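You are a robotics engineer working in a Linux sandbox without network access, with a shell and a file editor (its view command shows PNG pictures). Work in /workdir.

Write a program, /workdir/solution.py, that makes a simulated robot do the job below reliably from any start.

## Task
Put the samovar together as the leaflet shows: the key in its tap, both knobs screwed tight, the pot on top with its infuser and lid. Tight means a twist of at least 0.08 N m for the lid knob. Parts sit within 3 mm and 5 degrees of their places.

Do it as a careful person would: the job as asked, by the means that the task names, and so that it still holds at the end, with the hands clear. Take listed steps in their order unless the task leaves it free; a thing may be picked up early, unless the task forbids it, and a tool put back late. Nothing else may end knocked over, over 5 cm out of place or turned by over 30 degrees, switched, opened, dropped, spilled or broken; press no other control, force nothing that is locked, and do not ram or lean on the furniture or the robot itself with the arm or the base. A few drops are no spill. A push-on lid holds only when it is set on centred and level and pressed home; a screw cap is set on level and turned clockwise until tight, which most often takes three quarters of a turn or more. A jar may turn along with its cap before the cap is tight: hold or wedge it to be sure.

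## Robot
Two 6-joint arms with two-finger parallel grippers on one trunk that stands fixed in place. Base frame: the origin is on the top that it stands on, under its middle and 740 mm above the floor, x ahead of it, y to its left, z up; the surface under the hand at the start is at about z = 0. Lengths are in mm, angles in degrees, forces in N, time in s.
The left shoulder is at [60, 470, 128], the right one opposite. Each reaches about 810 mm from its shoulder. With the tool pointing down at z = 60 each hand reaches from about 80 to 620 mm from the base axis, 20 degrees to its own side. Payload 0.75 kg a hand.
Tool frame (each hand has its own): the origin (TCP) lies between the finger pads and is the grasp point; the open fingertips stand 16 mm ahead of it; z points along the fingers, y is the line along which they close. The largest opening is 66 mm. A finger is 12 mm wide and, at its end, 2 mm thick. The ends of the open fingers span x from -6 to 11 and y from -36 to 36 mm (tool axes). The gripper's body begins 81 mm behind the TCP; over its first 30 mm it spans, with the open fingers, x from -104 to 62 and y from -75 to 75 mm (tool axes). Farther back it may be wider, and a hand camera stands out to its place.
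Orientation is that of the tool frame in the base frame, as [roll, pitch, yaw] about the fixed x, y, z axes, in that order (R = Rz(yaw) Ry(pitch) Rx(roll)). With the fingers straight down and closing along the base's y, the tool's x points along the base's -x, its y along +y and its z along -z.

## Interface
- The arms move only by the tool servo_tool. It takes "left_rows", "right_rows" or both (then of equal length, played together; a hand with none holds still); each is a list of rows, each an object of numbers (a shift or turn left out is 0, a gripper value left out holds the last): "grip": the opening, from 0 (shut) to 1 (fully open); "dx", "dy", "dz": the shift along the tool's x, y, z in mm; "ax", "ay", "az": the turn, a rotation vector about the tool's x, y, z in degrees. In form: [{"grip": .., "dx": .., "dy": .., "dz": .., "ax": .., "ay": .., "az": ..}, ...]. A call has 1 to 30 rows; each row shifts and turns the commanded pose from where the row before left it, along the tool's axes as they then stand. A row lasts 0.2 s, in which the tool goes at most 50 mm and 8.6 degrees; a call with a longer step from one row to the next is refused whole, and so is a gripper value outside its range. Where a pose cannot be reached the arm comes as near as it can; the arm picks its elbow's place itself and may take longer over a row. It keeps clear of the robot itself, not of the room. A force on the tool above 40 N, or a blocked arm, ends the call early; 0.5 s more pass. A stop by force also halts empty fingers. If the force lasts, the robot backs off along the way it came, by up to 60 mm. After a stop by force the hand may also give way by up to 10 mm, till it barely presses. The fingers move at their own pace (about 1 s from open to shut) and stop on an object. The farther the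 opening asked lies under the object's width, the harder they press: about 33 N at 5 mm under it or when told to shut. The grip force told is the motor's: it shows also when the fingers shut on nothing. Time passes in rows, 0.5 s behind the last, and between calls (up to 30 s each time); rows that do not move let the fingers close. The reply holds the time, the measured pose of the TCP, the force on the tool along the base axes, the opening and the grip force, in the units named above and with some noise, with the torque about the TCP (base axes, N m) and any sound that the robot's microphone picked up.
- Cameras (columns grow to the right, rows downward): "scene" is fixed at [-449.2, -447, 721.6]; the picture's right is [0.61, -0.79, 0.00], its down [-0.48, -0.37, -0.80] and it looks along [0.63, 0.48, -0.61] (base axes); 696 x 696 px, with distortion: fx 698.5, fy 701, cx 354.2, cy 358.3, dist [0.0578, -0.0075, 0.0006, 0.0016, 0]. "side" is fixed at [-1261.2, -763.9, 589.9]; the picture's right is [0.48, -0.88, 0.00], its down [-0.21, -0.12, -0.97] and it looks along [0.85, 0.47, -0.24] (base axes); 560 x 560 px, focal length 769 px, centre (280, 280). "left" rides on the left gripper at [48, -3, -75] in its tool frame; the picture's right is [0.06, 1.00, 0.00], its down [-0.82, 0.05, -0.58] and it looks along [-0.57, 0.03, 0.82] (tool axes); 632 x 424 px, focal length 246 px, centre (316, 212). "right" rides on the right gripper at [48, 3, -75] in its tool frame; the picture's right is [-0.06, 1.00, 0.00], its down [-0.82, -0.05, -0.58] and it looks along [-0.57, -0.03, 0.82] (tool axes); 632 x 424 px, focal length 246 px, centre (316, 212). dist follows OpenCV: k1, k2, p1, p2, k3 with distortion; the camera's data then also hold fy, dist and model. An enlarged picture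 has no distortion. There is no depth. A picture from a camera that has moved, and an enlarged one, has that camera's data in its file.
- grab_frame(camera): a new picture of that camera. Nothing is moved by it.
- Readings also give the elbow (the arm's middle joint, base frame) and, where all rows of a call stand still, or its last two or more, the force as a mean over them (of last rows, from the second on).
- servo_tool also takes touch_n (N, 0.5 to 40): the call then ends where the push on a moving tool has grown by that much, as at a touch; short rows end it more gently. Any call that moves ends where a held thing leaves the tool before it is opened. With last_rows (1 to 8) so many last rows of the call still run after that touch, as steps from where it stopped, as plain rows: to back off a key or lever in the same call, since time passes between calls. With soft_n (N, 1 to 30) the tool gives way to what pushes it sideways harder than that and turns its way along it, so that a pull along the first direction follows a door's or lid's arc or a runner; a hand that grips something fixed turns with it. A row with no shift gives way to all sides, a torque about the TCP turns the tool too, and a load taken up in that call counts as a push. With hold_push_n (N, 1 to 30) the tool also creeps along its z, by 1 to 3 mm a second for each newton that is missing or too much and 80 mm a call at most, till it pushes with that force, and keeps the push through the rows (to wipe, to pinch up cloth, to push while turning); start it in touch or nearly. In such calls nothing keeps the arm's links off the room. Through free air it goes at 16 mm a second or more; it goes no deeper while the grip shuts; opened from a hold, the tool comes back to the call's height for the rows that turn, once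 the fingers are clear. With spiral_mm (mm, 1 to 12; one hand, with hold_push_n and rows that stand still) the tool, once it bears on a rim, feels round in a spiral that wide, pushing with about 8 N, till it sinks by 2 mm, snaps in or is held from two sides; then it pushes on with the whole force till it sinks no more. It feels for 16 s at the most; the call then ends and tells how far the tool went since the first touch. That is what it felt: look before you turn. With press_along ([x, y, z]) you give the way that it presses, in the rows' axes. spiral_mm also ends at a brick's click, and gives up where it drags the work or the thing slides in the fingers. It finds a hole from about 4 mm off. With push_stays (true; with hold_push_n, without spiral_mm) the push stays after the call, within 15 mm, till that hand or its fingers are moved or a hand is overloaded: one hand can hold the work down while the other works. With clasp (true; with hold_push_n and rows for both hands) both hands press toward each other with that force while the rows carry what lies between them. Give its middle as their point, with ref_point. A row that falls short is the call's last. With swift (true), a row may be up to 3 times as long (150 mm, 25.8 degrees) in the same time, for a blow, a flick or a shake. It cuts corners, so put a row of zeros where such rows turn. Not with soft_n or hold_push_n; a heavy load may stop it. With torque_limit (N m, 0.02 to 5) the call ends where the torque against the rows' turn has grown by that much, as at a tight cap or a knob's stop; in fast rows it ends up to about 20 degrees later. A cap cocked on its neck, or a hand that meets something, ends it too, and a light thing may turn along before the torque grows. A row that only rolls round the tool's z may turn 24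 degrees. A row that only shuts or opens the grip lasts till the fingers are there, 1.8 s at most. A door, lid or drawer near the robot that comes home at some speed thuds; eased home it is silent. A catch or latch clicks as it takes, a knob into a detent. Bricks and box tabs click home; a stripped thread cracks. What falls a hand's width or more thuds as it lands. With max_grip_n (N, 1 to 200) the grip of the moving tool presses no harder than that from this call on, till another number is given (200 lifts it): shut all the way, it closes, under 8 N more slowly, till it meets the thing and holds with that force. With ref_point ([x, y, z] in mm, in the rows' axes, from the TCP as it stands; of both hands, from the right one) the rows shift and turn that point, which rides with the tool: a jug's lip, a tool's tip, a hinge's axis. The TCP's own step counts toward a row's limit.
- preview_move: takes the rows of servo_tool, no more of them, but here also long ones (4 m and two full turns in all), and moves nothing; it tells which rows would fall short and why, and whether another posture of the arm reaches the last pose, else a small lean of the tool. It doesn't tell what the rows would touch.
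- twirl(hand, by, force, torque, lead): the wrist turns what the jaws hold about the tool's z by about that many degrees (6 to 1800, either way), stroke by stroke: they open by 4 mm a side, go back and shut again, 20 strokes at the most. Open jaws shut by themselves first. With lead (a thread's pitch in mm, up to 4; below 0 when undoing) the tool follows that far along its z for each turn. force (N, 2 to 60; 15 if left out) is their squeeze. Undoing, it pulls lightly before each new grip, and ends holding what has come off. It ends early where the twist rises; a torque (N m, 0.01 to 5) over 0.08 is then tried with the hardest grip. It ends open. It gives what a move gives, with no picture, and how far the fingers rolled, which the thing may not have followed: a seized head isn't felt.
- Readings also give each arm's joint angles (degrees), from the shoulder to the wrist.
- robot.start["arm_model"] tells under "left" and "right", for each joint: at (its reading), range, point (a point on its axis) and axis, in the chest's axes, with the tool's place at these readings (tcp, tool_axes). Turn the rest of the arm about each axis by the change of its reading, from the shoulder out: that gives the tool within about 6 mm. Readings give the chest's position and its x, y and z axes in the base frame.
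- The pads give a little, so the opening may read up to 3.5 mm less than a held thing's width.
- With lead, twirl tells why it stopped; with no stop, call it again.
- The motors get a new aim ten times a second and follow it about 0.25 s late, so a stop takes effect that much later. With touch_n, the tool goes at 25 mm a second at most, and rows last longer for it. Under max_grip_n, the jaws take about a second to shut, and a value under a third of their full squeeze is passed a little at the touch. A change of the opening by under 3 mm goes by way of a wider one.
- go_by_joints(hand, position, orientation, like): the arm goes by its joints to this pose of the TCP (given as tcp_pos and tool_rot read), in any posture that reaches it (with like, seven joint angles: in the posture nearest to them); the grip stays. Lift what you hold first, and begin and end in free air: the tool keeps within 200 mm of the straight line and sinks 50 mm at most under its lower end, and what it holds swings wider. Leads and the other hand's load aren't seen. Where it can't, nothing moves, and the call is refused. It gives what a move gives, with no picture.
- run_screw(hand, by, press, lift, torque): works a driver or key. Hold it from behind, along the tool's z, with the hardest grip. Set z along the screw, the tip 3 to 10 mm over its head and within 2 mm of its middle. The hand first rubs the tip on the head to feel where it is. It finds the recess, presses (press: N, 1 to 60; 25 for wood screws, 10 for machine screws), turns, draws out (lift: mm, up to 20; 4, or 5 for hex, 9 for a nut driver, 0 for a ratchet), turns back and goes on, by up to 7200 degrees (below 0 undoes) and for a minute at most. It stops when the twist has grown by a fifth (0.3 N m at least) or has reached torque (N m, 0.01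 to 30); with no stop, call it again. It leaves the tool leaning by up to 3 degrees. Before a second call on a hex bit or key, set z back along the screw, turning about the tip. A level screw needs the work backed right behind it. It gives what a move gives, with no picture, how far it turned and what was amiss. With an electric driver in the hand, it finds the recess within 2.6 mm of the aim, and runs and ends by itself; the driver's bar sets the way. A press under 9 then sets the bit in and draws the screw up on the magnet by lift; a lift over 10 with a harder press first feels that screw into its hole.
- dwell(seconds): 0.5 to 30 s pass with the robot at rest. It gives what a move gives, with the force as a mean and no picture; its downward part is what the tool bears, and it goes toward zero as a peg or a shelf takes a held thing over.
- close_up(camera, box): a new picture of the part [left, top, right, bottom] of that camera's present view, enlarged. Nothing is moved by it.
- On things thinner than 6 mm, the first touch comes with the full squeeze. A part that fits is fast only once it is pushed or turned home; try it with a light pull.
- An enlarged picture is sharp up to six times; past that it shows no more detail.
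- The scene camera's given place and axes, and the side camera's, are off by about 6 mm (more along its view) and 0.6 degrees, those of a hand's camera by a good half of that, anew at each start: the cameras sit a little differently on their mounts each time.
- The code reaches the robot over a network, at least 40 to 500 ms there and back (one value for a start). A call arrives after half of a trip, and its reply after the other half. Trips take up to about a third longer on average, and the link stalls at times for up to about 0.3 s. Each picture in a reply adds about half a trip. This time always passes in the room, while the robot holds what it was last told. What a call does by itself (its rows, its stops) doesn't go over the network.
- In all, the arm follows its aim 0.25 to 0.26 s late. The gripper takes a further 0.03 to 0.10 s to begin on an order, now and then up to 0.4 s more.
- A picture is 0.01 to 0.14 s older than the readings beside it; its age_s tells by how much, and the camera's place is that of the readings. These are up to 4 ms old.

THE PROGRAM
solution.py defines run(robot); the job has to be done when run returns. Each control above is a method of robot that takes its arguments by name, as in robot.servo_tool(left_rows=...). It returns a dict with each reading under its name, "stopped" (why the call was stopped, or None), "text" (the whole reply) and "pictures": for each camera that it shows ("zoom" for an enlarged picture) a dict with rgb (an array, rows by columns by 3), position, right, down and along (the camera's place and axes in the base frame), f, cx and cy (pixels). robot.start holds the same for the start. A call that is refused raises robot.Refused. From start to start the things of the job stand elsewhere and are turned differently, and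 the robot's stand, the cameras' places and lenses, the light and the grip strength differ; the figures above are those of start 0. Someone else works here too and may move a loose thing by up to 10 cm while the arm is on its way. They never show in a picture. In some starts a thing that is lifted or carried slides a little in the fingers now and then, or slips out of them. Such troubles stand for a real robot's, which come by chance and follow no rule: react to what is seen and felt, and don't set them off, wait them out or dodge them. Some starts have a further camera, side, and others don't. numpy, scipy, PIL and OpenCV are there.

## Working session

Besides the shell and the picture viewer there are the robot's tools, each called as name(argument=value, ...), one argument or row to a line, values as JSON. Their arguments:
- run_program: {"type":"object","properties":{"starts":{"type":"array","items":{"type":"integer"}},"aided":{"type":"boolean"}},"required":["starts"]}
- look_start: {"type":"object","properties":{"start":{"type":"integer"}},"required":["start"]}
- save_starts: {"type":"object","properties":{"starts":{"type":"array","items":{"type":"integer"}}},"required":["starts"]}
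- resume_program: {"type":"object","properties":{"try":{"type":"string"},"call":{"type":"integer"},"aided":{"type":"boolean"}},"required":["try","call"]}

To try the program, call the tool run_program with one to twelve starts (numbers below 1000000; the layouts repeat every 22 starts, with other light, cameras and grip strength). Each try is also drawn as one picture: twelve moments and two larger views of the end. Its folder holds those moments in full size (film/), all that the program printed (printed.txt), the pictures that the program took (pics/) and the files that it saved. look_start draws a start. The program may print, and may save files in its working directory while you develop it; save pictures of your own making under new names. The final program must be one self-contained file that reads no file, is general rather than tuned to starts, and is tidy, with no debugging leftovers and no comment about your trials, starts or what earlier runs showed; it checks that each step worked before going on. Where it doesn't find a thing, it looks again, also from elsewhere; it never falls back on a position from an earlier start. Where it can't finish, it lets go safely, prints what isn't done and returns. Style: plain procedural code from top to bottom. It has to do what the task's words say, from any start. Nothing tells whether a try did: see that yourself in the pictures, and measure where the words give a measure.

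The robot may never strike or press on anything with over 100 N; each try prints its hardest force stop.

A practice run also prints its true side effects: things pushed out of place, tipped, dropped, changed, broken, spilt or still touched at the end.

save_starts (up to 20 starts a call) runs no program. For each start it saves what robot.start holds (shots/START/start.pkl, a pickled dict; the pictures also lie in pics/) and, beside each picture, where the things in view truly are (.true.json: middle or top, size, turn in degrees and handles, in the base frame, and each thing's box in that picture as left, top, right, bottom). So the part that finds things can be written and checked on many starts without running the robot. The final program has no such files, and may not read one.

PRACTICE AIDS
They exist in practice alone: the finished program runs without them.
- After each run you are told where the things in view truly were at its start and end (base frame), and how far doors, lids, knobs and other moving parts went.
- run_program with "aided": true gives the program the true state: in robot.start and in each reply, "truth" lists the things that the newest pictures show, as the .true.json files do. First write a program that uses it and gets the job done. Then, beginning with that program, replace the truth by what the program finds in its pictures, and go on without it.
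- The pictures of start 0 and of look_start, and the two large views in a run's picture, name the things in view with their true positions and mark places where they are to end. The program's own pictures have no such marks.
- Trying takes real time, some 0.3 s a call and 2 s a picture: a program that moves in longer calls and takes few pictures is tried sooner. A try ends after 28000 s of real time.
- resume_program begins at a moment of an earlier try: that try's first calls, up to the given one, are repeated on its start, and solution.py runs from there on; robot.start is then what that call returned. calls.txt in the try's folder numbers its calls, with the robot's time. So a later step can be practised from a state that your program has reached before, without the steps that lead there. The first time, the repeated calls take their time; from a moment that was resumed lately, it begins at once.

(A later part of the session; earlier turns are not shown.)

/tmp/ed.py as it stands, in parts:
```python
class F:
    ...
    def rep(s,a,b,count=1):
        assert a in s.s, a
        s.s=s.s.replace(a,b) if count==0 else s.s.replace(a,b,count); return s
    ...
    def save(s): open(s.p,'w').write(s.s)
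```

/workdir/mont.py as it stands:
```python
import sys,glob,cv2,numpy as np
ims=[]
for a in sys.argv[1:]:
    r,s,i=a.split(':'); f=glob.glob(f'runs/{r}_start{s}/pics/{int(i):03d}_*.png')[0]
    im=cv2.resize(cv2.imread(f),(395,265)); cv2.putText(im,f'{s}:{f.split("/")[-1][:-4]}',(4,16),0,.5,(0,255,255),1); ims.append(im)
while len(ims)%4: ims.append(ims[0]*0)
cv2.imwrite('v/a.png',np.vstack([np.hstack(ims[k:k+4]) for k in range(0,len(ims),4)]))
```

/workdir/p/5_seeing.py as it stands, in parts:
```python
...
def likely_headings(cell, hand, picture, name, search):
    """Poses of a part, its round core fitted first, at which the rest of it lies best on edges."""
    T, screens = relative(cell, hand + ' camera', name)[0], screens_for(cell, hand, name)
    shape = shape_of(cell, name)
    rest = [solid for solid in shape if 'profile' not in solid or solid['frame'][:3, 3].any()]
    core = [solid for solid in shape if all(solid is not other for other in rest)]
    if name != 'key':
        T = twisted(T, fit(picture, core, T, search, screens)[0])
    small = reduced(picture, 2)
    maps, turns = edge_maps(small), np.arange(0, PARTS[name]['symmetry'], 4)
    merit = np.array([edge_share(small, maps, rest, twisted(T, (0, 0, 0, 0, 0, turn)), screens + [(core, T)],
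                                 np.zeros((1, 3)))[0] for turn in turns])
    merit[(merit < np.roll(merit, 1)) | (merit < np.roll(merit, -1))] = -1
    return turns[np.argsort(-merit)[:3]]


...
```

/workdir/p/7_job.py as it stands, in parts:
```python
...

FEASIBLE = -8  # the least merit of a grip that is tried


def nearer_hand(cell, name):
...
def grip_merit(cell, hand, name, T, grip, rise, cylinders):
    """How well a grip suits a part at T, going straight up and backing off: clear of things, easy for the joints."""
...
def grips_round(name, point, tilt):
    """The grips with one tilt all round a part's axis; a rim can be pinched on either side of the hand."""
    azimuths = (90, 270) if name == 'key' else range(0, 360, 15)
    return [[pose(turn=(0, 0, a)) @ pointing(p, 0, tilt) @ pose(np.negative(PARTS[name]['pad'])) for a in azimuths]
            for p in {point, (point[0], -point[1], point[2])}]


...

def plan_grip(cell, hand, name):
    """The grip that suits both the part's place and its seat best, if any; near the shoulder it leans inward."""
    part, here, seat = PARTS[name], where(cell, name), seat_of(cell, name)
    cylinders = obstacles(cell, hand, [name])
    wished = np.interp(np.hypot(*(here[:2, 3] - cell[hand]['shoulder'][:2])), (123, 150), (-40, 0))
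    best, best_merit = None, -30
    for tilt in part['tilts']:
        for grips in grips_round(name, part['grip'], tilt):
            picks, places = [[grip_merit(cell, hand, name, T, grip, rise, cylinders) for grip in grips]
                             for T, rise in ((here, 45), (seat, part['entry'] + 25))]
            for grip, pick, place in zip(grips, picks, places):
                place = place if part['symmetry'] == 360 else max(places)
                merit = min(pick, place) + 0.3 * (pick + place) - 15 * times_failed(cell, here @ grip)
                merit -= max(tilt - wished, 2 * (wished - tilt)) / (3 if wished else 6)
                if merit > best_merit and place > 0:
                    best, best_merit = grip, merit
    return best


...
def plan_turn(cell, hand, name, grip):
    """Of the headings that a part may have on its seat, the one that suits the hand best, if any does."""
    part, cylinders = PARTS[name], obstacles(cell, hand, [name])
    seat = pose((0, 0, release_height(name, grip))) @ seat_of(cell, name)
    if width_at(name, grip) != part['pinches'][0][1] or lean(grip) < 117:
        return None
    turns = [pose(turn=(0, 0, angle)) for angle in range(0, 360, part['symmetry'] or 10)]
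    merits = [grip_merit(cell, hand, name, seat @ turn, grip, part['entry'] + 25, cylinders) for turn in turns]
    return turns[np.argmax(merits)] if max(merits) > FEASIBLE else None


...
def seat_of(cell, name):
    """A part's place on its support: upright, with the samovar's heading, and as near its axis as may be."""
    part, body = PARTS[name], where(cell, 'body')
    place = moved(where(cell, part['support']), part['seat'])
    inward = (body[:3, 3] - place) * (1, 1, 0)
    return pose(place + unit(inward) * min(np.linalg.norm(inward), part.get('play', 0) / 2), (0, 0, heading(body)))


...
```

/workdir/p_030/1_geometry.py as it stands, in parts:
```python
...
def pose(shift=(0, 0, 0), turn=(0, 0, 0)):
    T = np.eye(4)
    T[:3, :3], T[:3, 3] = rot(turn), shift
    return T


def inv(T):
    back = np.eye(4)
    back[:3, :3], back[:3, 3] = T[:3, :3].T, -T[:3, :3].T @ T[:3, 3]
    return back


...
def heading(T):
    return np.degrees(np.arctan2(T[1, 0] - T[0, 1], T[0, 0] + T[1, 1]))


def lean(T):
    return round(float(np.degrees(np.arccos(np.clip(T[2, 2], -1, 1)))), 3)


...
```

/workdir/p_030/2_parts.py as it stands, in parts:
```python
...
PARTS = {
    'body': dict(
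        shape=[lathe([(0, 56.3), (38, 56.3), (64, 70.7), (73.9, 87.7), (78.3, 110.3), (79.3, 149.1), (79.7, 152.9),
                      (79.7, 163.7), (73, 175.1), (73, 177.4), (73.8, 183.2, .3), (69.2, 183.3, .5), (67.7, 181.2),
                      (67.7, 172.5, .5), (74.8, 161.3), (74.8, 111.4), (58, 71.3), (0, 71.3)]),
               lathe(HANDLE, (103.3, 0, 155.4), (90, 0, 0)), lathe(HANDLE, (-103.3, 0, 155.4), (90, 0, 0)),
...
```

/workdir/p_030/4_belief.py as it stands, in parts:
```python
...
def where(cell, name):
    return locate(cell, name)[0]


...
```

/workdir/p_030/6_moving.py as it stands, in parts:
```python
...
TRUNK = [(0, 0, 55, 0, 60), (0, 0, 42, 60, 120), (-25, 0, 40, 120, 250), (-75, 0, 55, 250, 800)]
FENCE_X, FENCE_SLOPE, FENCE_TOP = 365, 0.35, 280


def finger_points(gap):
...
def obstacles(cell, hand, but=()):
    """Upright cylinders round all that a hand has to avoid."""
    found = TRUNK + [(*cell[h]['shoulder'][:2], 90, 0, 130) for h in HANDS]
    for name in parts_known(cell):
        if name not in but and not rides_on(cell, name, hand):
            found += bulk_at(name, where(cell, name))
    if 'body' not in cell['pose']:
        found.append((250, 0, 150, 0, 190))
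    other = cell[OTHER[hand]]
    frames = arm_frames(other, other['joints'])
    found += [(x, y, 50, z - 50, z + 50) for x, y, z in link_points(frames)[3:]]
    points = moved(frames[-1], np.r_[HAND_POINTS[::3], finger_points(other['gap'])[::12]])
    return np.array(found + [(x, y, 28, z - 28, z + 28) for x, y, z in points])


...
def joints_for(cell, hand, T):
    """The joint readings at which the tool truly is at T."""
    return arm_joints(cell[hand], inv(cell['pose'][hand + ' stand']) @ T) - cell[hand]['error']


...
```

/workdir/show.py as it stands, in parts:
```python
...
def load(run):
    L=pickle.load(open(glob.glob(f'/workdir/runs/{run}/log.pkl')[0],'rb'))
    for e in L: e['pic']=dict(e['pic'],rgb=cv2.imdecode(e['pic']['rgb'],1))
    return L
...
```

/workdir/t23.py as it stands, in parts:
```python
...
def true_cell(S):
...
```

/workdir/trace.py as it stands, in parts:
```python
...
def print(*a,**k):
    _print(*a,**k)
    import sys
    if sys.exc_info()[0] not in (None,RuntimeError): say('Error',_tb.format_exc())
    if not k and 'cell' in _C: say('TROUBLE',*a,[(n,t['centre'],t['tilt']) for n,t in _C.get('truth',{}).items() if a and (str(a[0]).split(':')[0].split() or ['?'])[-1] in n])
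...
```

View /workdir/v/a.png

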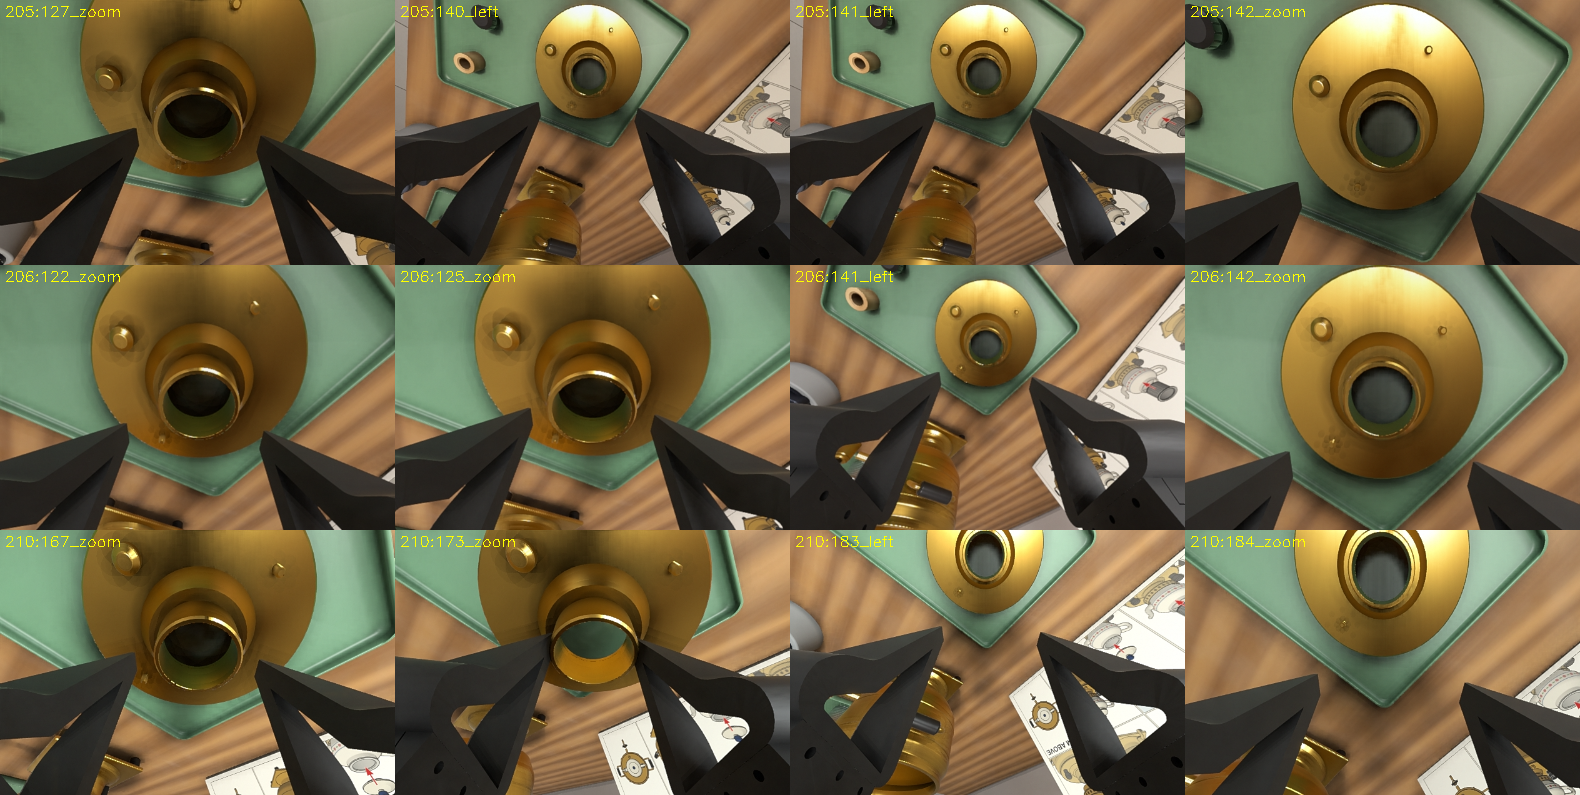

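```bash
cd /workdir; cat > t35.py <<'EOF'
from t23 import *
for S in range(22):
    cell=true_cell(S); hand='left'; name='key'; part=PARTS[name]
    here,seat=where(cell,name),seat_of(cell,name); cyl=obstacles(cell,hand,[name])
    g=plan_grip(cell,hand,name)
    tilt=180-lean(g)
    m=[grip_merit(cell,hand,name,seat@pose(turn=(0,0,a)),g,47,cyl) for a in (0,180)]
    best=[]
    for a in (0,180):
        o=[]
        for t in part['tilts']:
            for gr in grips_round(name,part['grip'],t)[0]:
                pick=grip_merit(cell,hand,name,here,gr,45,cyl); place=grip_merit(cell,hand,name,seat@pose(turn=(0,0,a)),gr,47,cyl)
                o.append((min(pick,place)+.3*(pick+place)-max(t,-2*t)/6,t,round(pick),round(max(place,-99)) if pick>-99 else 0) if pick>-99 else (-999,))
        best.append(max(o))
    print(S,f'yaw {heading(here):.0f} {heading(seat):.0f} chosen tilt {tilt:.0f} pick {grip_merit(cell,hand,name,here,g,45,cyl):.0f} place kept/flipped {m[0]:.0f} {m[1]:.0f} | best kept',np.round(best[0]),'flipped',np.round(best[1]))
EOF
timeout 500 python t35.py 2>&1 | cut -c1-200
```

```text
0 yaw -86 -90 chosen tilt 0 pick 27 place kept/flipped 16 26 | best kept [42.  0. 26. 26.] flipped [42.  0. 27. 26.]
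1 yaw -102 -90 chosen tilt 0 pick 27 place kept/flipped 26 22 | best kept [42.  0. 27. 26.] flipped [42.  0. 26. 26.]
2 yaw -87 -91 chosen tilt 0 pick 27 place kept/flipped -64 26 | best kept [42.  0. 26. 26.] flipped [42.  0. 27. 26.]
3 yaw -82 -84 chosen tilt 0 pick 27 place kept/flipped -45 26 | best kept [41.  0. 26. 26.] flipped [42.  0. 27. 26.]
4 yaw -87 -91 chosen tilt 0 pick 27 place kept/flipped -3 26 | best kept [42.  0. 26. 26.] flipped [42.  0. 27. 26.]
5 yaw -92 -88 chosen tilt 0 pick 27 place kept/flipped -33 26 | best kept [42.  0. 26. 26.] flipped [42.  0. 27. 26.]
6 yaw -93 -86 chosen tilt 0 pick 27 place kept/flipped 26 26 | best kept [42.  0. 26. 26.] flipped [42.  0. 27. 26.]
7 yaw -81 -90 chosen tilt 0 pick 27 place kept/flipped 17 26 | best kept [42.  0. 26. 26.] flipped [42.  0. 27. 26.]
8 yaw -93 -93 chosen tilt 0 pick 27 place kept/flipped 26 -37 | best kept [42.  0. 27. 26.] flipped [42.  0. 26. 26.]
9 yaw -81 -91 chosen tilt 0 pick 27 place kept/flipped 22 26 | best kept [42.  0. 26. 26.] flipped [42.  0. 27. 26.]
10 yaw -85 -91 chosen tilt 0 pick 27 place kept/flipped 23 26 | best kept [42.  0. 26. 26.] flipped [42.  0. 27. 26.]
11 yaw -83 -92 chosen tilt 0 pick 27 place kept/flipped -93 26 | best kept [42.  0. 26. 26.] flipped [42.  0. 27. 26.]
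12 yaw -91 -87 chosen tilt 0 pick 27 place kept/flipped 13 26 | best kept [42.  0. 26. 26.] flipped [42.  0. 27. 26.]
13 yaw -87 -87 chosen tilt 0 pick 27 place kept/flipped -7 26 | best kept [42.  0. 26. 26.] flipped [42.  0. 27. 26.]
14 yaw -93 -88 chosen tilt 0 pick 27 place kept/flipped 26 -70 | best kept [42.  0. 27. 26.] flipped [42.  0. 26. 26.]
15 yaw -93 -94 chosen tilt 0 pick 27 place kept/flipped -68 26 | best kept [42.  0. 26. 26.] flipped [42.  0. 27. 26.]
16 yaw -89 -91 chosen tilt 0 pick 27 place kept/flipped -40 26 | best kept [42.  0. 26. 26.] flipped [42.  0. 27. 26.]
17 yaw -95 -92 chosen tilt 0 pick 27 place kept/flipped 26 26 | best kept [42.  0. 27. 26.] flipped [42.  0. 26. 26.]
18 yaw -88 -86 chosen tilt 0 pick 27 place kept/flipped 26 -53 | best kept [42.  0. 27. 26.] flipped [42.  0. 26. 26.]
19 yaw -100 -89 chosen tilt 0 pick 27 place kept/flipped 26 26 | best kept [42.  0. 26. 26.] flipped [42.  0. 27. 26.]
20 yaw -102 -88 chosen tilt 0 pick 27 place kept/flipped 26 26 | best kept [42.  0. 26. 26.] flipped [42.  0. 27. 26.]
21 yaw -91 -90 chosen tilt 0 pick 27 place kept/flipped 26 -50 | best kept [42.  0. 27. 26.] flipped [42.  0. 26. 26.]
```

```bash
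cd /workdir; ls shots/0/pics; python - <<'EOF'
import json
d=json.load(open('shots/0/pics/000_scene.true.json'))
print({k:v for k,v in d.items() if k!='things'})
for t in d['things']:
    if t['name'] in('tap key','lid knob','brass samovar'): print(t)
EOF
ls v | head -50 | tr '\n' ' '
```

```text
000_left.json
000_left.png
000_left.true.json
000_right.json
000_right.png
000_right.true.json
000_scene.json
000_scene.png
000_scene.true.json
000_side.json
000_side.png
000_side.true.json
{'time_s': 0.0}
{'name': 'brass samovar', 'centre': [208.0, 15.0, 92.0], 'size': [223.0, 231.0, 183.0], 'yaw': -90.0, 'tilt': 0, 'foot_top_z': [0.0, 183.0], 'box': [326, 283, 468, 440]}
{'name': 'tap key', 'centre': [74.0, 215.0, 38.0], 'size': [34.0, 20.0, 59.0], 'yaw': -86.0, 'tilt': 0, 'foot_top_z': [8.0, 67.0], 'box': [209, 379, 230, 403]}
{'name': 'lid knob', 'centre': [82.0, 330.0, 18.0], 'size': [22.0, 22.0, 28.0], 'yaw': -86.0, 'tilt': 0, 'foot_top_z': [4.0, 32.0], 'box': [167, 365, 182, 384]}
{'name': 'lid knob', 'centre': [85.0, 275.0, 18.0], 'size': [22.0, 22.0, 28.0], 'yaw': -86.0, 'tilt': 0, 'foot_top_z': [4.0, 32.0], 'box': [192, 376, 207, 397]}
a.png b.png m1.png m2.png m3.png mounts.pkl o1.txt o2.txt res.pkl 
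```

```bash
cd /workdir; for r in 024 025 026 027 028 029 030 032; do for d in runs/${r}_start*; do [ -f $d/printed.txt ] && grep -H -i "left the tool\|not seen in the hand\|Not done" $d/printed.txt | sed 's/runs\///; s/\/printed.txt//' | cut -c1-110 | head -3; done; done; for r in 024 025 026 027 028 029 030 032; do echo -n "$r:$(ls -d runs/${r}_start* | wc -l) "; done; echo; cat drop_test.py; cat mock.py | head -120
```

```text
026_start13:Not done: right knob, lid, crown, pot, infuser, pot lid
026_start16:lid: stopped in row 10 (left hand): the held thing left the tool; the commanded pose is now the me
026_start16:Not done: crown, pot, infuser, pot lid
026_start20:crown: stopped in row 13 (right hand): the held thing left the tool; the commanded pose is now the
026_start21:Not done: right knob, lid, crown, pot, infuser, pot lid
027_start31:pot: stopped in row 11 (right hand): the held thing left the tool; the commanded pose is now the m
027_start33:pot: stopped in row 10 (right hand): the held thing left the tool; the commanded pose is now the m
029_start103:lid: stopped in row 10 (left hand): the held thing left the tool; the commanded pose is now the m
029_start104:Not done: key, lid, left knob, right knob, crown, pot, infuser, pot lid
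029_start110:key: it is not seen in the hand
030_start123:pot: stopped in row 17 (right hand): the held thing left the tool; the commanded pose is now the 
030_start160:crown: stopped in row 10 (right hand): the held thing left the tool; the commanded pose is now th
030_start160:Not done: crown, pot, infuser, pot lid
032_start205:lid: it is not seen in the hand
032_start206:lid: stopped in row 9 (left hand): the held thing left the tool; the commanded pose is now the me
032_start210:lid: stopped in row 8 (left hand): the held thing left the tool; the commanded pose is now the me
024:1 025:1 026:12 027:12 028:5 029:12 030:12 032:12 


# ---- development only: lets chosen parts fall during their carry
STEPS=[s for s in STEPS if s[0] is fit_part]
_DROP={}
_bh,_tv,_at=bring_home,travel,attempt
def bring_home(cell,hand,name,turn):
    if not _DROP:
        st=cell['robot'].start; rng=_DROP['rng']=np.random.default_rng(int(abs(st['left_tcp_pos'][0]*10+st['right_tcp_pos'][1]*1000))+_SEED)
        for n,p in _ODDS.items(): _DROP[n]=rng.uniform()<p
    if _DROP.get(name):
        _DROP[name]=False; real=drive; got=[]
        globals()['drive']=lambda c,h,ps,**k: got.extend(ps)
        try: travel(cell,hand,pose((0,0,PARTS[name]['entry']+25))@seat_of(cell,name)@turn@inv(cell['pose'][name]))
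        finally: globals()['drive']=real
        k=int(_DROP['rng'].uniform(0,_UPTO)*(len(got)-3))+1; drive(cell,hand,got[:k]+[got[k-1]])
        set_gap(cell,hand,open_gap(name,cell['width'])); say('DROP',name,k,len(got),where(cell,name)[:3,3])
        raise RuntimeError('DROPPED')
    _bh(cell,hand,name,turn)
def attempt(cell,step,name,tries):
    ok=_at(cell,step,name,min(tries,6)); say('STEP',name,ok)
    return ok or name in('key','left knob','right knob','pot lid')
_SEED,_UPTO=1,0.42
_ODDS={'key':1,'left knob':.6,'right knob':.6,'crown':.6,'pot':.7,'infuser':.8,'pot lid':1}
"""logic-only mock: perfect arm, fits from ground truth. usage: mock.py start [event:call_or_name ...]"""
import os,sys,pickle,glob,json,time
os.environ['OPENBLAS_NUM_THREADS']='1'
D=os.environ.get('MD','/tmp/mock'); os.makedirs(D,exist_ok=True); os.chdir(D)
exec(compile(open('/workdir/solution.py').read(),'solution.py','exec'))
TN={'pot':'flowered samovar pot','pot lid':'china pot lid','crown':'samovar crown','infuser':'tea infuser','left knob':'lid knob','right knob':'lid knob','lid':'samovar lid','key':'tap key','body':'brass samovar'}
S=int(sys.argv[1]); EV=[a.split(':') for a in sys.argv[2:]]
st=pickle.load(open(f'/workdir/shots/{S}/start.pkl','rb')); tr={}
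for f in glob.glob(f'/workdir/shots/{S}/pics/*.true.json'):
    for t in json.load(open(f))['things']: tr[(t['name'],tuple(t['centre']))]=t
W={n:sorted([pose(t['centre'][:2]+[t['foot_top_z'][0]+.2*(n!='body')],(0,0,t['yaw']))@pose((0,35 if n=='body' else 0,0)) for t in tr.values() if t['name']==TN[n]],key=lambda T:T[1,3])[-1 if n=='left knob' else 0] for n in TN}
def tw(n): return W['body']@pose(PARTS['tap']['seat']) if n=='tap' else W[n]
def seats(n):
    return [pose(moved(tw(PARTS[n]['support']),PARTS[m]['seat'])) for m in (['left knob','right knob'] if 'knob' in n else [n])]
class Mock:
    class Refused(Exception): pass
    def __init__(s):
        s.start=st; s.cmd={h:read_tool(st,h) for h in HANDS}; s.T=dict(s.cmd); s.gap=dict(left=66.2,right=66.2); s.held={}; s.t=0; s.turn={}; s.q={}; s.n=0; s.pics=0
        s.mount={h:inv(s.T[h])@read_camera(st['pictures'][h]) for h in HANDS}
    def reply(s,stopped=None,f=0,tq=0.04,still=True):
        r=dict(stopped=stopped,text='',pictures={})
        for h in HANDS:
            r[h+'_tcp_pos']=s.T[h][:3,3].tolist(); r[h+'_tool_rot']=Rotation.from_matrix(s.T[h][:3,:3]).as_euler('xyz',degrees=True).tolist()
            r[h+'_finger_gap']=s.gap[h]; r[h+'_gripper_force']=0; r[h+'_ft_force']=[0,0,f]; r[h+'_wrist_torque']=[0,0,tq]
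            if still and not stopped: r[h+'_mean force']=[0,0,f]
        return r
    def pic(s,h):
        C=s.T[h]@s.mount[h]; s.pics+=1; s.cam=C
        return dict(st['pictures'][h],position=C[:3,3],right=C[:3,0],down=C[:3,1],along=C[:3,2],C=C)
    def grab_frame(s,camera): return dict(s.reply(),pictures={camera:s.pic(camera)})
    def close_up(s,camera,box):
        assert 0<=box[0]<box[2]<=632 and 0<=box[1]<box[3]<=424,box
        return dict(stopped=None,text='',pictures={'zoom':s.pic(camera)})
    def dwell(s,seconds): return s.reply()
    def servo_tool(s,**a):
        h='left' if 'left_rows' in a else 'right'; rows=a[h+'_rows']; assert 1<=len(rows)<=30; f=0; tq=.04; s.t+=.6; s.n+=1
        for k,row in enumerate(rows):
            d=np.array([row.get(c,0) for c in ('dx','dy','dz','ax','ay','az')]); s.t+=.2
            if np.linalg.norm(d[:3])>50 or np.linalg.norm(d[3:])>(24 if abs(d[:5]).max()<1e-9 else 8.6): raise s.Refused(f'step {d}')
            s.cmd[h]=twisted(s.cmd[h],d); A=_C['cell'][h]; qc=arm_joints(A,s.cmd[h]); s.q[h]=np.clip(s.q.get(h,qc),qc-SLACK/2,qc+SLACK/2); s.T[h]=arm_frames(A,s.q[h])[-1]
            if 'grip' in row:
                g=row['grip']*66.3; s.t+=.6
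                if h in s.held and g>s.gap[h]:
                    n=s.held.pop(h)[0]
                    if moved(W[n],corners_of(n))[:,2].min()<20:
                        l=lean(W[n]); m=moved(W[n],middle_of(n)[0]); az=np.degrees(np.arctan2(W[n][1,2],W[n][0,2]))+90
                        if l<max(PARTS[n]['rights'],5)+2: W[n]=pose((*W[n][:2,3],8.2 if n=='key' else 4.2),(0,0,heading(W[n])))
                        else: W[n]=resting(n,pose(turn=(0,0,az))@pose(turn=(min(np.abs(PARTS[n]['lies']),key=lambda x:abs(x-l)),0,0)),(*m[:2],4.2),corners_of(n))
                    if n=='infuser' and W[n][2,3]>200: W[n][2,3]=seats(n)[0][2,3]
                if g<5 and h not in s.held:
                    for n in TN:
                        if n!='body':
                            p=moved(inv(W[n]),moved(s.T[h],PARTS[n]['pad'])); gp=PARTS[n]['grip']
                            if np.hypot(np.hypot(*p[:2])-abs(gp[1]),p[2]-gp[2])<(5 if lean(W[n])<20 else 50): s.held[h]=(n,inv(s.T[h])@W[n],W[n].copy())
                s.gap[h]=width_at(s.held[h][0],inv(s.held[h][1]))-1 if h in s.held else g
            if h in s.held:
                n,G,W0=s.held[h]; P=s.T[h]@G
                on=[Q for Q in seats(n) if np.linalg.norm(P[:2,3]-Q[:2,3])<3]
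                if 'knob' in n and on and P[2,3]<on[0][2,3]+5 and abs(d[5])>.5:
                    s.turn[n]=s.turn.get(n,0)+d[5]; tq=.04+max(0,s.turn[n]-1440)*.02
                    if 'torque_limit' in a and tq>.11: s.turn[n]-=4; W['lid']=W['lid']@pose(turn=(0,0,-1)); return s.reply('the torque grew by the amount asked')
                if on:
                    low=on[0][2,3]+(3*('knob' in n)+11*(n=='infuser'))*max(0,1-s.turn.get(n,0)/1440)
                    if P[2,3]<low or s.turn.get(n): f=(low-P[2,3])*2; up=pose((0,0,low-P[2,3])); P=up@P; s.T[h]=up@s.T[h]
                low=moved(P,corners_of(n))[:,2].min()
                if low<4.2: up=pose((0,0,4.2-low)); P=up@P; s.T[h]=up@s.T[h]; f=(4.2-low)*2
                W[n]=P
                for e in EV:
                    if (e[1]==n or e[1]=='knob' and 'knob' in n) and P[2,3]>W0[2,3]+70 and e[0] in('drop','side','flip','lose','slide'):
                        EV.remove(e)
                        if e[0]=='slide': s.held[h]=(n,pose((1,0,2),(0,5,0))@G,W0); break
                        del s.held[h]; s.gap[h]=0; r=PARTS[n]['size']
                        W[n]={'drop':pose((W0[0,3]+20,W0[1,3]-10*SIDE[h],4.2),(0,0,heading(W0)+30)),'lose':pose((0,0,-700)),
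                              'side':resting(n,pose(turn=(0,0,float(e[3])))@pose(turn=(float(e[2]),0,0)),(*([float(x) for x in e[4:6]] or (W0[0,3]+30*(n=='key'),W0[1,3]-40*(n=='key'))),4.2),corners_of(n)) if e[0]=='side' else 0}[e[0]]
                        return s.reply('the held thing left the tool')
            for e in EV:
                if e[0]=='move' and np.linalg.norm(s.T[h][:3,3]-W[e[1]][:3,3])<(260 if e[1]=='body' else 130) and (e[1]!='body' or h in s.held):
                    EV.remove(e); M=pose((float(e[2]),float(e[3]),0))
                    for n in TN:
                        if n==e[1] or (e[1]=='body' and W[n][2,3]>60 and n not in [x[0] for x in s.held.values()]): W[n]=M@W[n]
        return s.reply(None,f,tq,abs(d).max()<1e-6)
R=Mock()
def cands(shape): return [n for n in list(TN)+['tap'] if PARTS[n]['shape'][0] is shape[0]]
def fit(picture,shape,T,doubt,screens,search=None):
    if 'lines' in shape[0]: return np.zeros(6),doubt*.1,.9
    if shape[0] is HOLDER: return np.zeros(6),doubt,.7
    best=None
    for n in cands(shape):
        X=inv(picture['C'])@tw(n); sym=PARTS[n]['symmetry']
        k=np.arange(0,360,sym or 2); t=min((between(T,X@pose(turn=(0,0,a))) for a in k),key=lambda t:np.linalg.norm(t[3:]))
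        if not sym: t[5]=0
        if best is None or np.linalg.norm(t[:3])<np.linalg.norm(best[:3]): best=t
    if np.linalg.norm(best[:3])>12 or np.linalg.norm(best[3:])>15: return np.zeros(6),doubt,.1
    Rm=np.linalg.inv(spread(.1,.1,.1,.1,.1,.1 if sym else 1e3)); left=np.linalg.inv(np.linalg.inv(doubt)+Rm)
    return left@Rm@best,left,.7
def likely_poses(cell,hand,picture,name,squares):
    out=[]
    for n in cands(PARTS[name]['shape']):
        p=moved(inv(picture['C']),W[n][:3,3]) if 'C' in picture else None
        if p is None: return []
        if (lean(W[n])<10 or name in cell['lost']) and -5<W[n][2,3]<70 and in_view(picture,p[None],())[0] and np.linalg.norm(p)<250+3*PARTS[name]['size'] and all(np.linalg.norm(where(cell,o)[:3,3]-W[n][:3,3])>15 for o in parts_known(cell) if o!='holder'): out.append(W[n].copy() if lean(W[n])>10 else pose(W[n][:3,3]))
    return out
def likely_headings(cell,hand,picture,name,search): return [heading(W[name])]
def rest_on_floor(*a): pass
if os.path.exists('/workdir/mock_extra.py'): exec(open('/workdir/mock_extra.py').read())
if os.environ.get('ONLY'):
    n=EV[0][1].replace('knob','left knob'); order=[m for st_,m in STEPS if st_ is fit_part]; _pp=prepare
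    STEPS[:]=[(fit_part,n)]
    def prepare(c):
        new='body' not in c['pose']; _pp(c)
        for m in order[:order.index(n)]*new:
            if 'knob' in m and 'knob' in n: continue
            k=min((k for k in TN if TN[k]==TN[m]),key=lambda k:np.linalg.norm(W[k][:3,3]-where(c,m)[:3,3]))
            c['emptied'].append((PARTS[m]['size'],(*W[k][:2,3],4.2)))
            if m=='key': set_thing(c,'holder',None,where(c,m),np.eye(6))
            set_thing(c,m,PARTS[m]['support'],pose(PARTS[m]['seat']),np.eye(6)*.1); W[k]=tw(PARTS[m]['support'])@pose(PARTS[m]['seat'])
t=time.time(); run(R)
print('calls',R.n,'pics',R.pics,'sim',round(R.t),'cpu',round(time.time()-t),[n for n in W if n!='body' and min(np.linalg.norm(W[n][:3,3]-Q[:3,3]) for Q in seats(n))>3.5],EV)
```

```bash
cd /workdir; cp -r p p_032; cat > e1.py <<'EOF'
from ed import *
f=F('p/7_job.py')
f.rep('''FEASIBLE = -8  # the least merit of a grip that is tried
''','''FEASIBLE = -8  # the least merit of a grip that is tried
TURN_COST = {0: 0, 180: 10, 360: np.inf}  # by a part's symmetry, the merit lost by seating it the other way round
''')
f.rep('''def plan_grip(cell, hand, name):
    """The grip that suits both the part's place and its seat best, if any; near the shoulder it leans inward."""
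    part, here, seat = PARTS[name], where(cell, name), seat_of(cell, name)
''','''def turns_on_seat(cell, name):
    """The headings that a part may have on its seat; of those that can be told apart, the nearest comes first."""
    symmetry, off = PARTS[name]['symmetry'], inv(where(cell, name)) @ seat_of(cell, name)
    turns = [pose(turn=(0, 0, angle)) for angle in range(0, 360, symmetry or 10)]
    return sorted(turns, key=lambda turn: abs(heading(off @ turn))) if symmetry else turns


def plan_grip(cell, hand, name):
    """The grip that suits both the part's place and its seat best, if any; near the shoulder it leans inward."""
    part, here, seat = PARTS[name], where(cell, name), seat_of(cell, name) @ turns_on_seat(cell, name)[0]
''')
f.rep('''                place = place if part['symmetry'] == 360 else max(places)
''','''                place = max(place, max(places) - TURN_COST[part['symmetry']])
''')
f.rep('''    turns = [pose(turn=(0, 0, angle)) for angle in range(0, 360, part['symmetry'] or 10)]
    merits = [grip_merit(cell, hand, name, seat @ turn, grip, part['entry'] + 25, cylinders) for turn in turns]
    return turns[np.argmax(merits)] if max(merits) > FEASIBLE else None
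''','''    turns = turns_on_seat(cell, name)
    merits = [grip_merit(cell, hand, name, seat @ turn, grip, part['entry'] + 25, cylinders) for turn in turns]
    if merits[0] > max(max(merits) - TURN_COST[part['symmetry']], 0):
        return turns[0]
    return turns[np.argmax(merits)] if max(merits) > FEASIBLE else None
''')
f.save()
EOF
PYTHONPATH=. python e1.py; cat > t36.py <<'EOF'
from t23 import *
for S in range(22):
    cell=true_cell(S); out=[]
    for flip in (0,180):
        cell['pose']['key']=cell['pose']['key']@pose(turn=(0,0,flip))
        g=plan_grip(cell,'left','key'); t=plan_turn(cell,'left','key',g); seat=seat_of(cell,'key')@t
        cyl=obstacles(cell,'left',['key'])
        out.append(f"turn {heading(inv(where(cell,'key'))@seat):.0f} roll {joints_for(cell,'left',where(cell,'key')@g)[5]:.0f}->{joints_for(cell,'left',seat@g)[5]:.0f} merit {grip_merit(cell,'left','key',seat,g,47,cyl):.0f}")
    print(S,out)
EOF
timeout 500 python t36.py 2>&1 | cut -c1-200; for s in 201 204; do ls runs/032_start$s/pics | grep left.png | tr '\n' ' '; echo; done
```

```text
0 ['turn -4 roll -90->-81 merit 26', 'turn -4 roll -90->-81 merit 26']
1 ['turn 12 roll -79->-81 merit 26', 'turn 12 roll -79->-81 merit 26']
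2 ['turn -4 roll -100->-81 merit 26', 'turn -4 roll -100->-81 merit 26']
3 ['turn -2 roll -101->-88 merit 26', 'turn -2 roll -101->-88 merit 26']
4 ['turn -4 roll -98->-80 merit 26', 'turn -4 roll -98->-80 merit 26']
5 ['turn 4 roll -93->-84 merit 26', 'turn 4 roll -93->-84 merit 26']
6 ['turn 7 roll 92->96 merit 26', 'turn 7 roll 92->96 merit 26']
7 ['turn -9 roll -104->-81 merit 26', 'turn -9 roll -104->-81 merit 26']
8 ['turn 0 roll -88->-79 merit 26', 'turn 0 roll -88->-79 merit 26']
9 ['turn -10 roll -100->-80 merit 26', 'turn -10 roll -100->-80 merit 26']
10 ['turn -6 roll -92->-80 merit 26', 'turn -6 roll -92->-80 merit 26']
11 ['turn -9 roll -93->-80 merit 26', 'turn -9 roll -93->-80 merit 26']
12 ['turn 4 roll -93->-85 merit 26', 'turn 4 roll -93->-85 merit 26']
13 ['turn 0 roll -101->-85 merit 26', 'turn 0 roll -101->-85 merit 26']
14 ['turn 5 roll -86->-85 merit 26', 'turn 5 roll -86->-85 merit 26']
15 ['turn -1 roll -92->-79 merit 26', 'turn -1 roll -92->-79 merit 26']
16 ['turn -2 roll -91->-80 merit 26', 'turn -2 roll -91->-80 merit 26']
17 ['turn 3 roll 88->103 merit 26', 'turn 3 roll 88->103 merit 26']
18 ['turn 2 roll -87->-86 merit 26', 'turn 2 roll -87->-86 merit 26']
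19 ['turn 11 roll 92->98 merit 26', 'turn 11 roll 92->98 merit 26']
20 ['turn 14 roll 98->98 merit 26', 'turn 14 roll 98->98 merit 26']
21 ['turn 1 roll -88->-82 merit 26', 'turn 1 roll -88->-82 merit 26']
000_left.png 006_left.png 008_left.png 013_left.png 017_left.png 023_left.png 027_left.png 029_left.png 047_left.png 073_left.png 131_left.png 322_left.png 
000_left.png 006_left.png 009_left.png 011_left.png 016_left.png 022_left.png 024_left.png 049_left.png 075_left.png 195_left.png 339_left.png 345_left.png 
```

```bash
cd /workdir; for s in 201 204; do ls runs/032_start$s/pics | grep png | awk -F_ '$1>290 && $1<360' | tr '\n' ' '; echo; done; a=$(ls runs/032_start201/pics | grep png | awk -F_ '$1>=312 && $1<340 {print "032:201:"$1}' | head -6); b=$(ls runs/032_start204/pics | grep png | awk -F_ '$1>=330 && $1<360 {print "032:204:"$1}' | head -6); python mont.py 032:201:6 032:201:131 $a 032:204:6 032:204:195 $b
```

```text
309_zoom.png 310_zoom.png 311_zoom.png 312_zoom.png 313_zoom.png 314_zoom.png 315_zoom.png 318_zoom.png 319_zoom.png 322_left.png 323_zoom.png 325_zoom.png 328_zoom.png 331_zoom.png 340_zoom.png 343_zoom.png 344_zoom.png 345_zoom.png 346_zoom.png 350_zoom.png 351_zoom.png 352_zoom.png 354_zoom.png 
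292_zoom.png 293_zoom.png 307_zoom.png 309_zoom.png 326_zoom.png 327_zoom.png 328_zoom.png 329_zoom.png 330_zoom.png 331_zoom.png 332_zoom.png 333_zoom.png 336_zoom.png 337_zoom.png 339_left.png 340_zoom.png 342_zoom.png 343_zoom.png 345_left.png 346_zoom.png 348_zoom.png 351_zoom.png 355_zoom.png 
```

View /workdir/v/a.png

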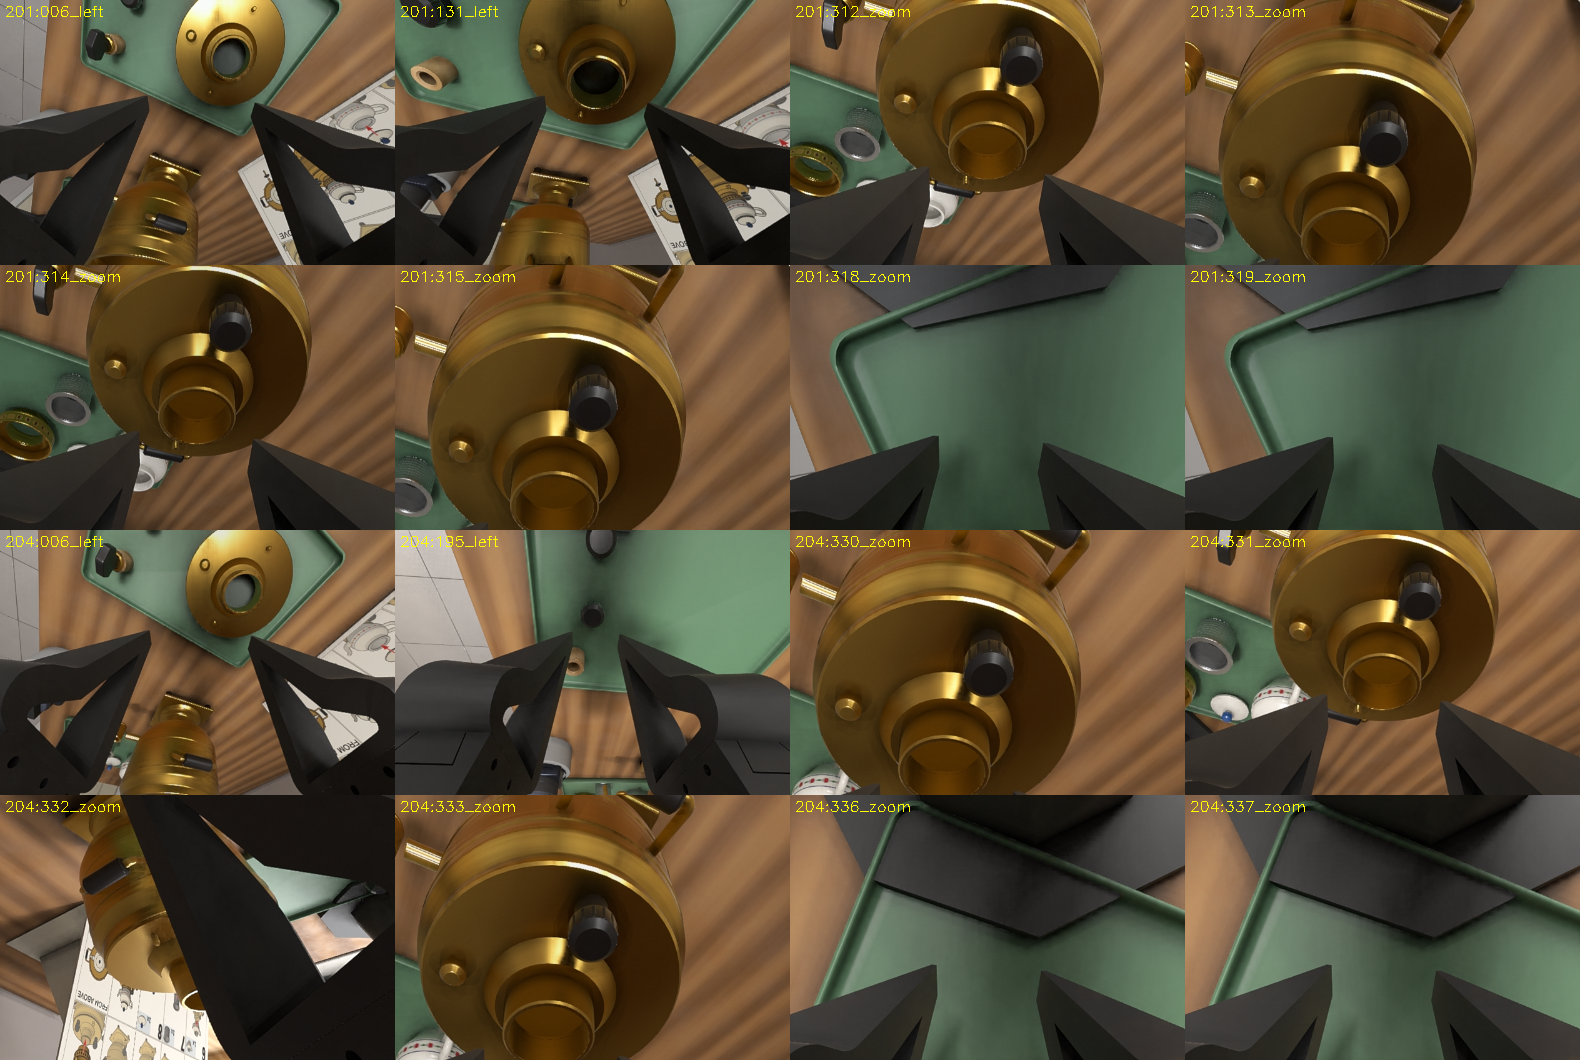

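```bash
cd /workdir; cat > e1.py <<'EOF'
from ed import *
F('p/5_seeing.py').rep('''    """Poses of a part, its round core fitted first, at which the rest of it lies best on edges."""''','''    """Turns of a part, its round core fitted first, at which the rest of it lies best on edges."""''').save()
F('p/6_moving.py').rep('''        found.append((250, 0, 150, 0, 190))
''','''        found.append(UNSEEN)
''').rep('''FENCE_X, FENCE_SLOPE, FENCE_TOP = 365, 0.35, 280
''','''FENCE_X, FENCE_SLOPE, FENCE_TOP = 365, 0.35, 280
UNSEEN = (250, 0, 150, 0, 190)  # the middle of the table is kept clear of till the samovar has been found
''').save()
EOF
PYTHONPATH=. python e1.py; ./build.sh; (MD=/tmp/m1 timeout 400 python mock.py 2 2>&1 | tail -3 | cut -c1-200) & (MD=/tmp/m2 ONLY=1 timeout 400 python mock.py 7 "side:key:99:40" 2>&1 | tail -4 | cut -c1-200); wait; ./build.sh final; awk 'length>120' solution.py | wc -l; python - <<'EOF'
import ast,re
src=open('/workdir/solution.py').read(); t=ast.parse(src)
names=[n.name for n in t.body if isinstance(n,ast.FunctionDef)]+[x.id for n in t.body if isinstance(n,ast.Assign) for tt in n.targets for x in ast.walk(tt) if isinstance(x,ast.Name)]+[(a.asname or a.name) for n in t.body if isinstance(n,(ast.Import,ast.ImportFrom)) for a in n.names]
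print('unused:',[n for n in names if len(re.findall(r'\b'+n+r'\b',src))<2])
print('twice:',[n for n in set(names) if names.count(n)>1])
print(re.findall(r'open\(|truth|pickle|import os|print\(.*',src))
EOF
```

```text
key: the held thing left the tool
The samovar is put together.
calls 132 pics 66 sim 259 cpu 18 ['pot', 'pot lid', 'crown', 'infuser', 'left knob', 'right knob', 'lid'] []
The samovar is put together.
calls 380 pics 224 sim 816 cpu 49 [] []
0
unused: []
twice: []
["print(f'{name}: {trouble}')", "print('Not done:', ', '.join(dict.fromkeys(name for _, name in to_do)))", "print('The samovar is put together.')"]
```

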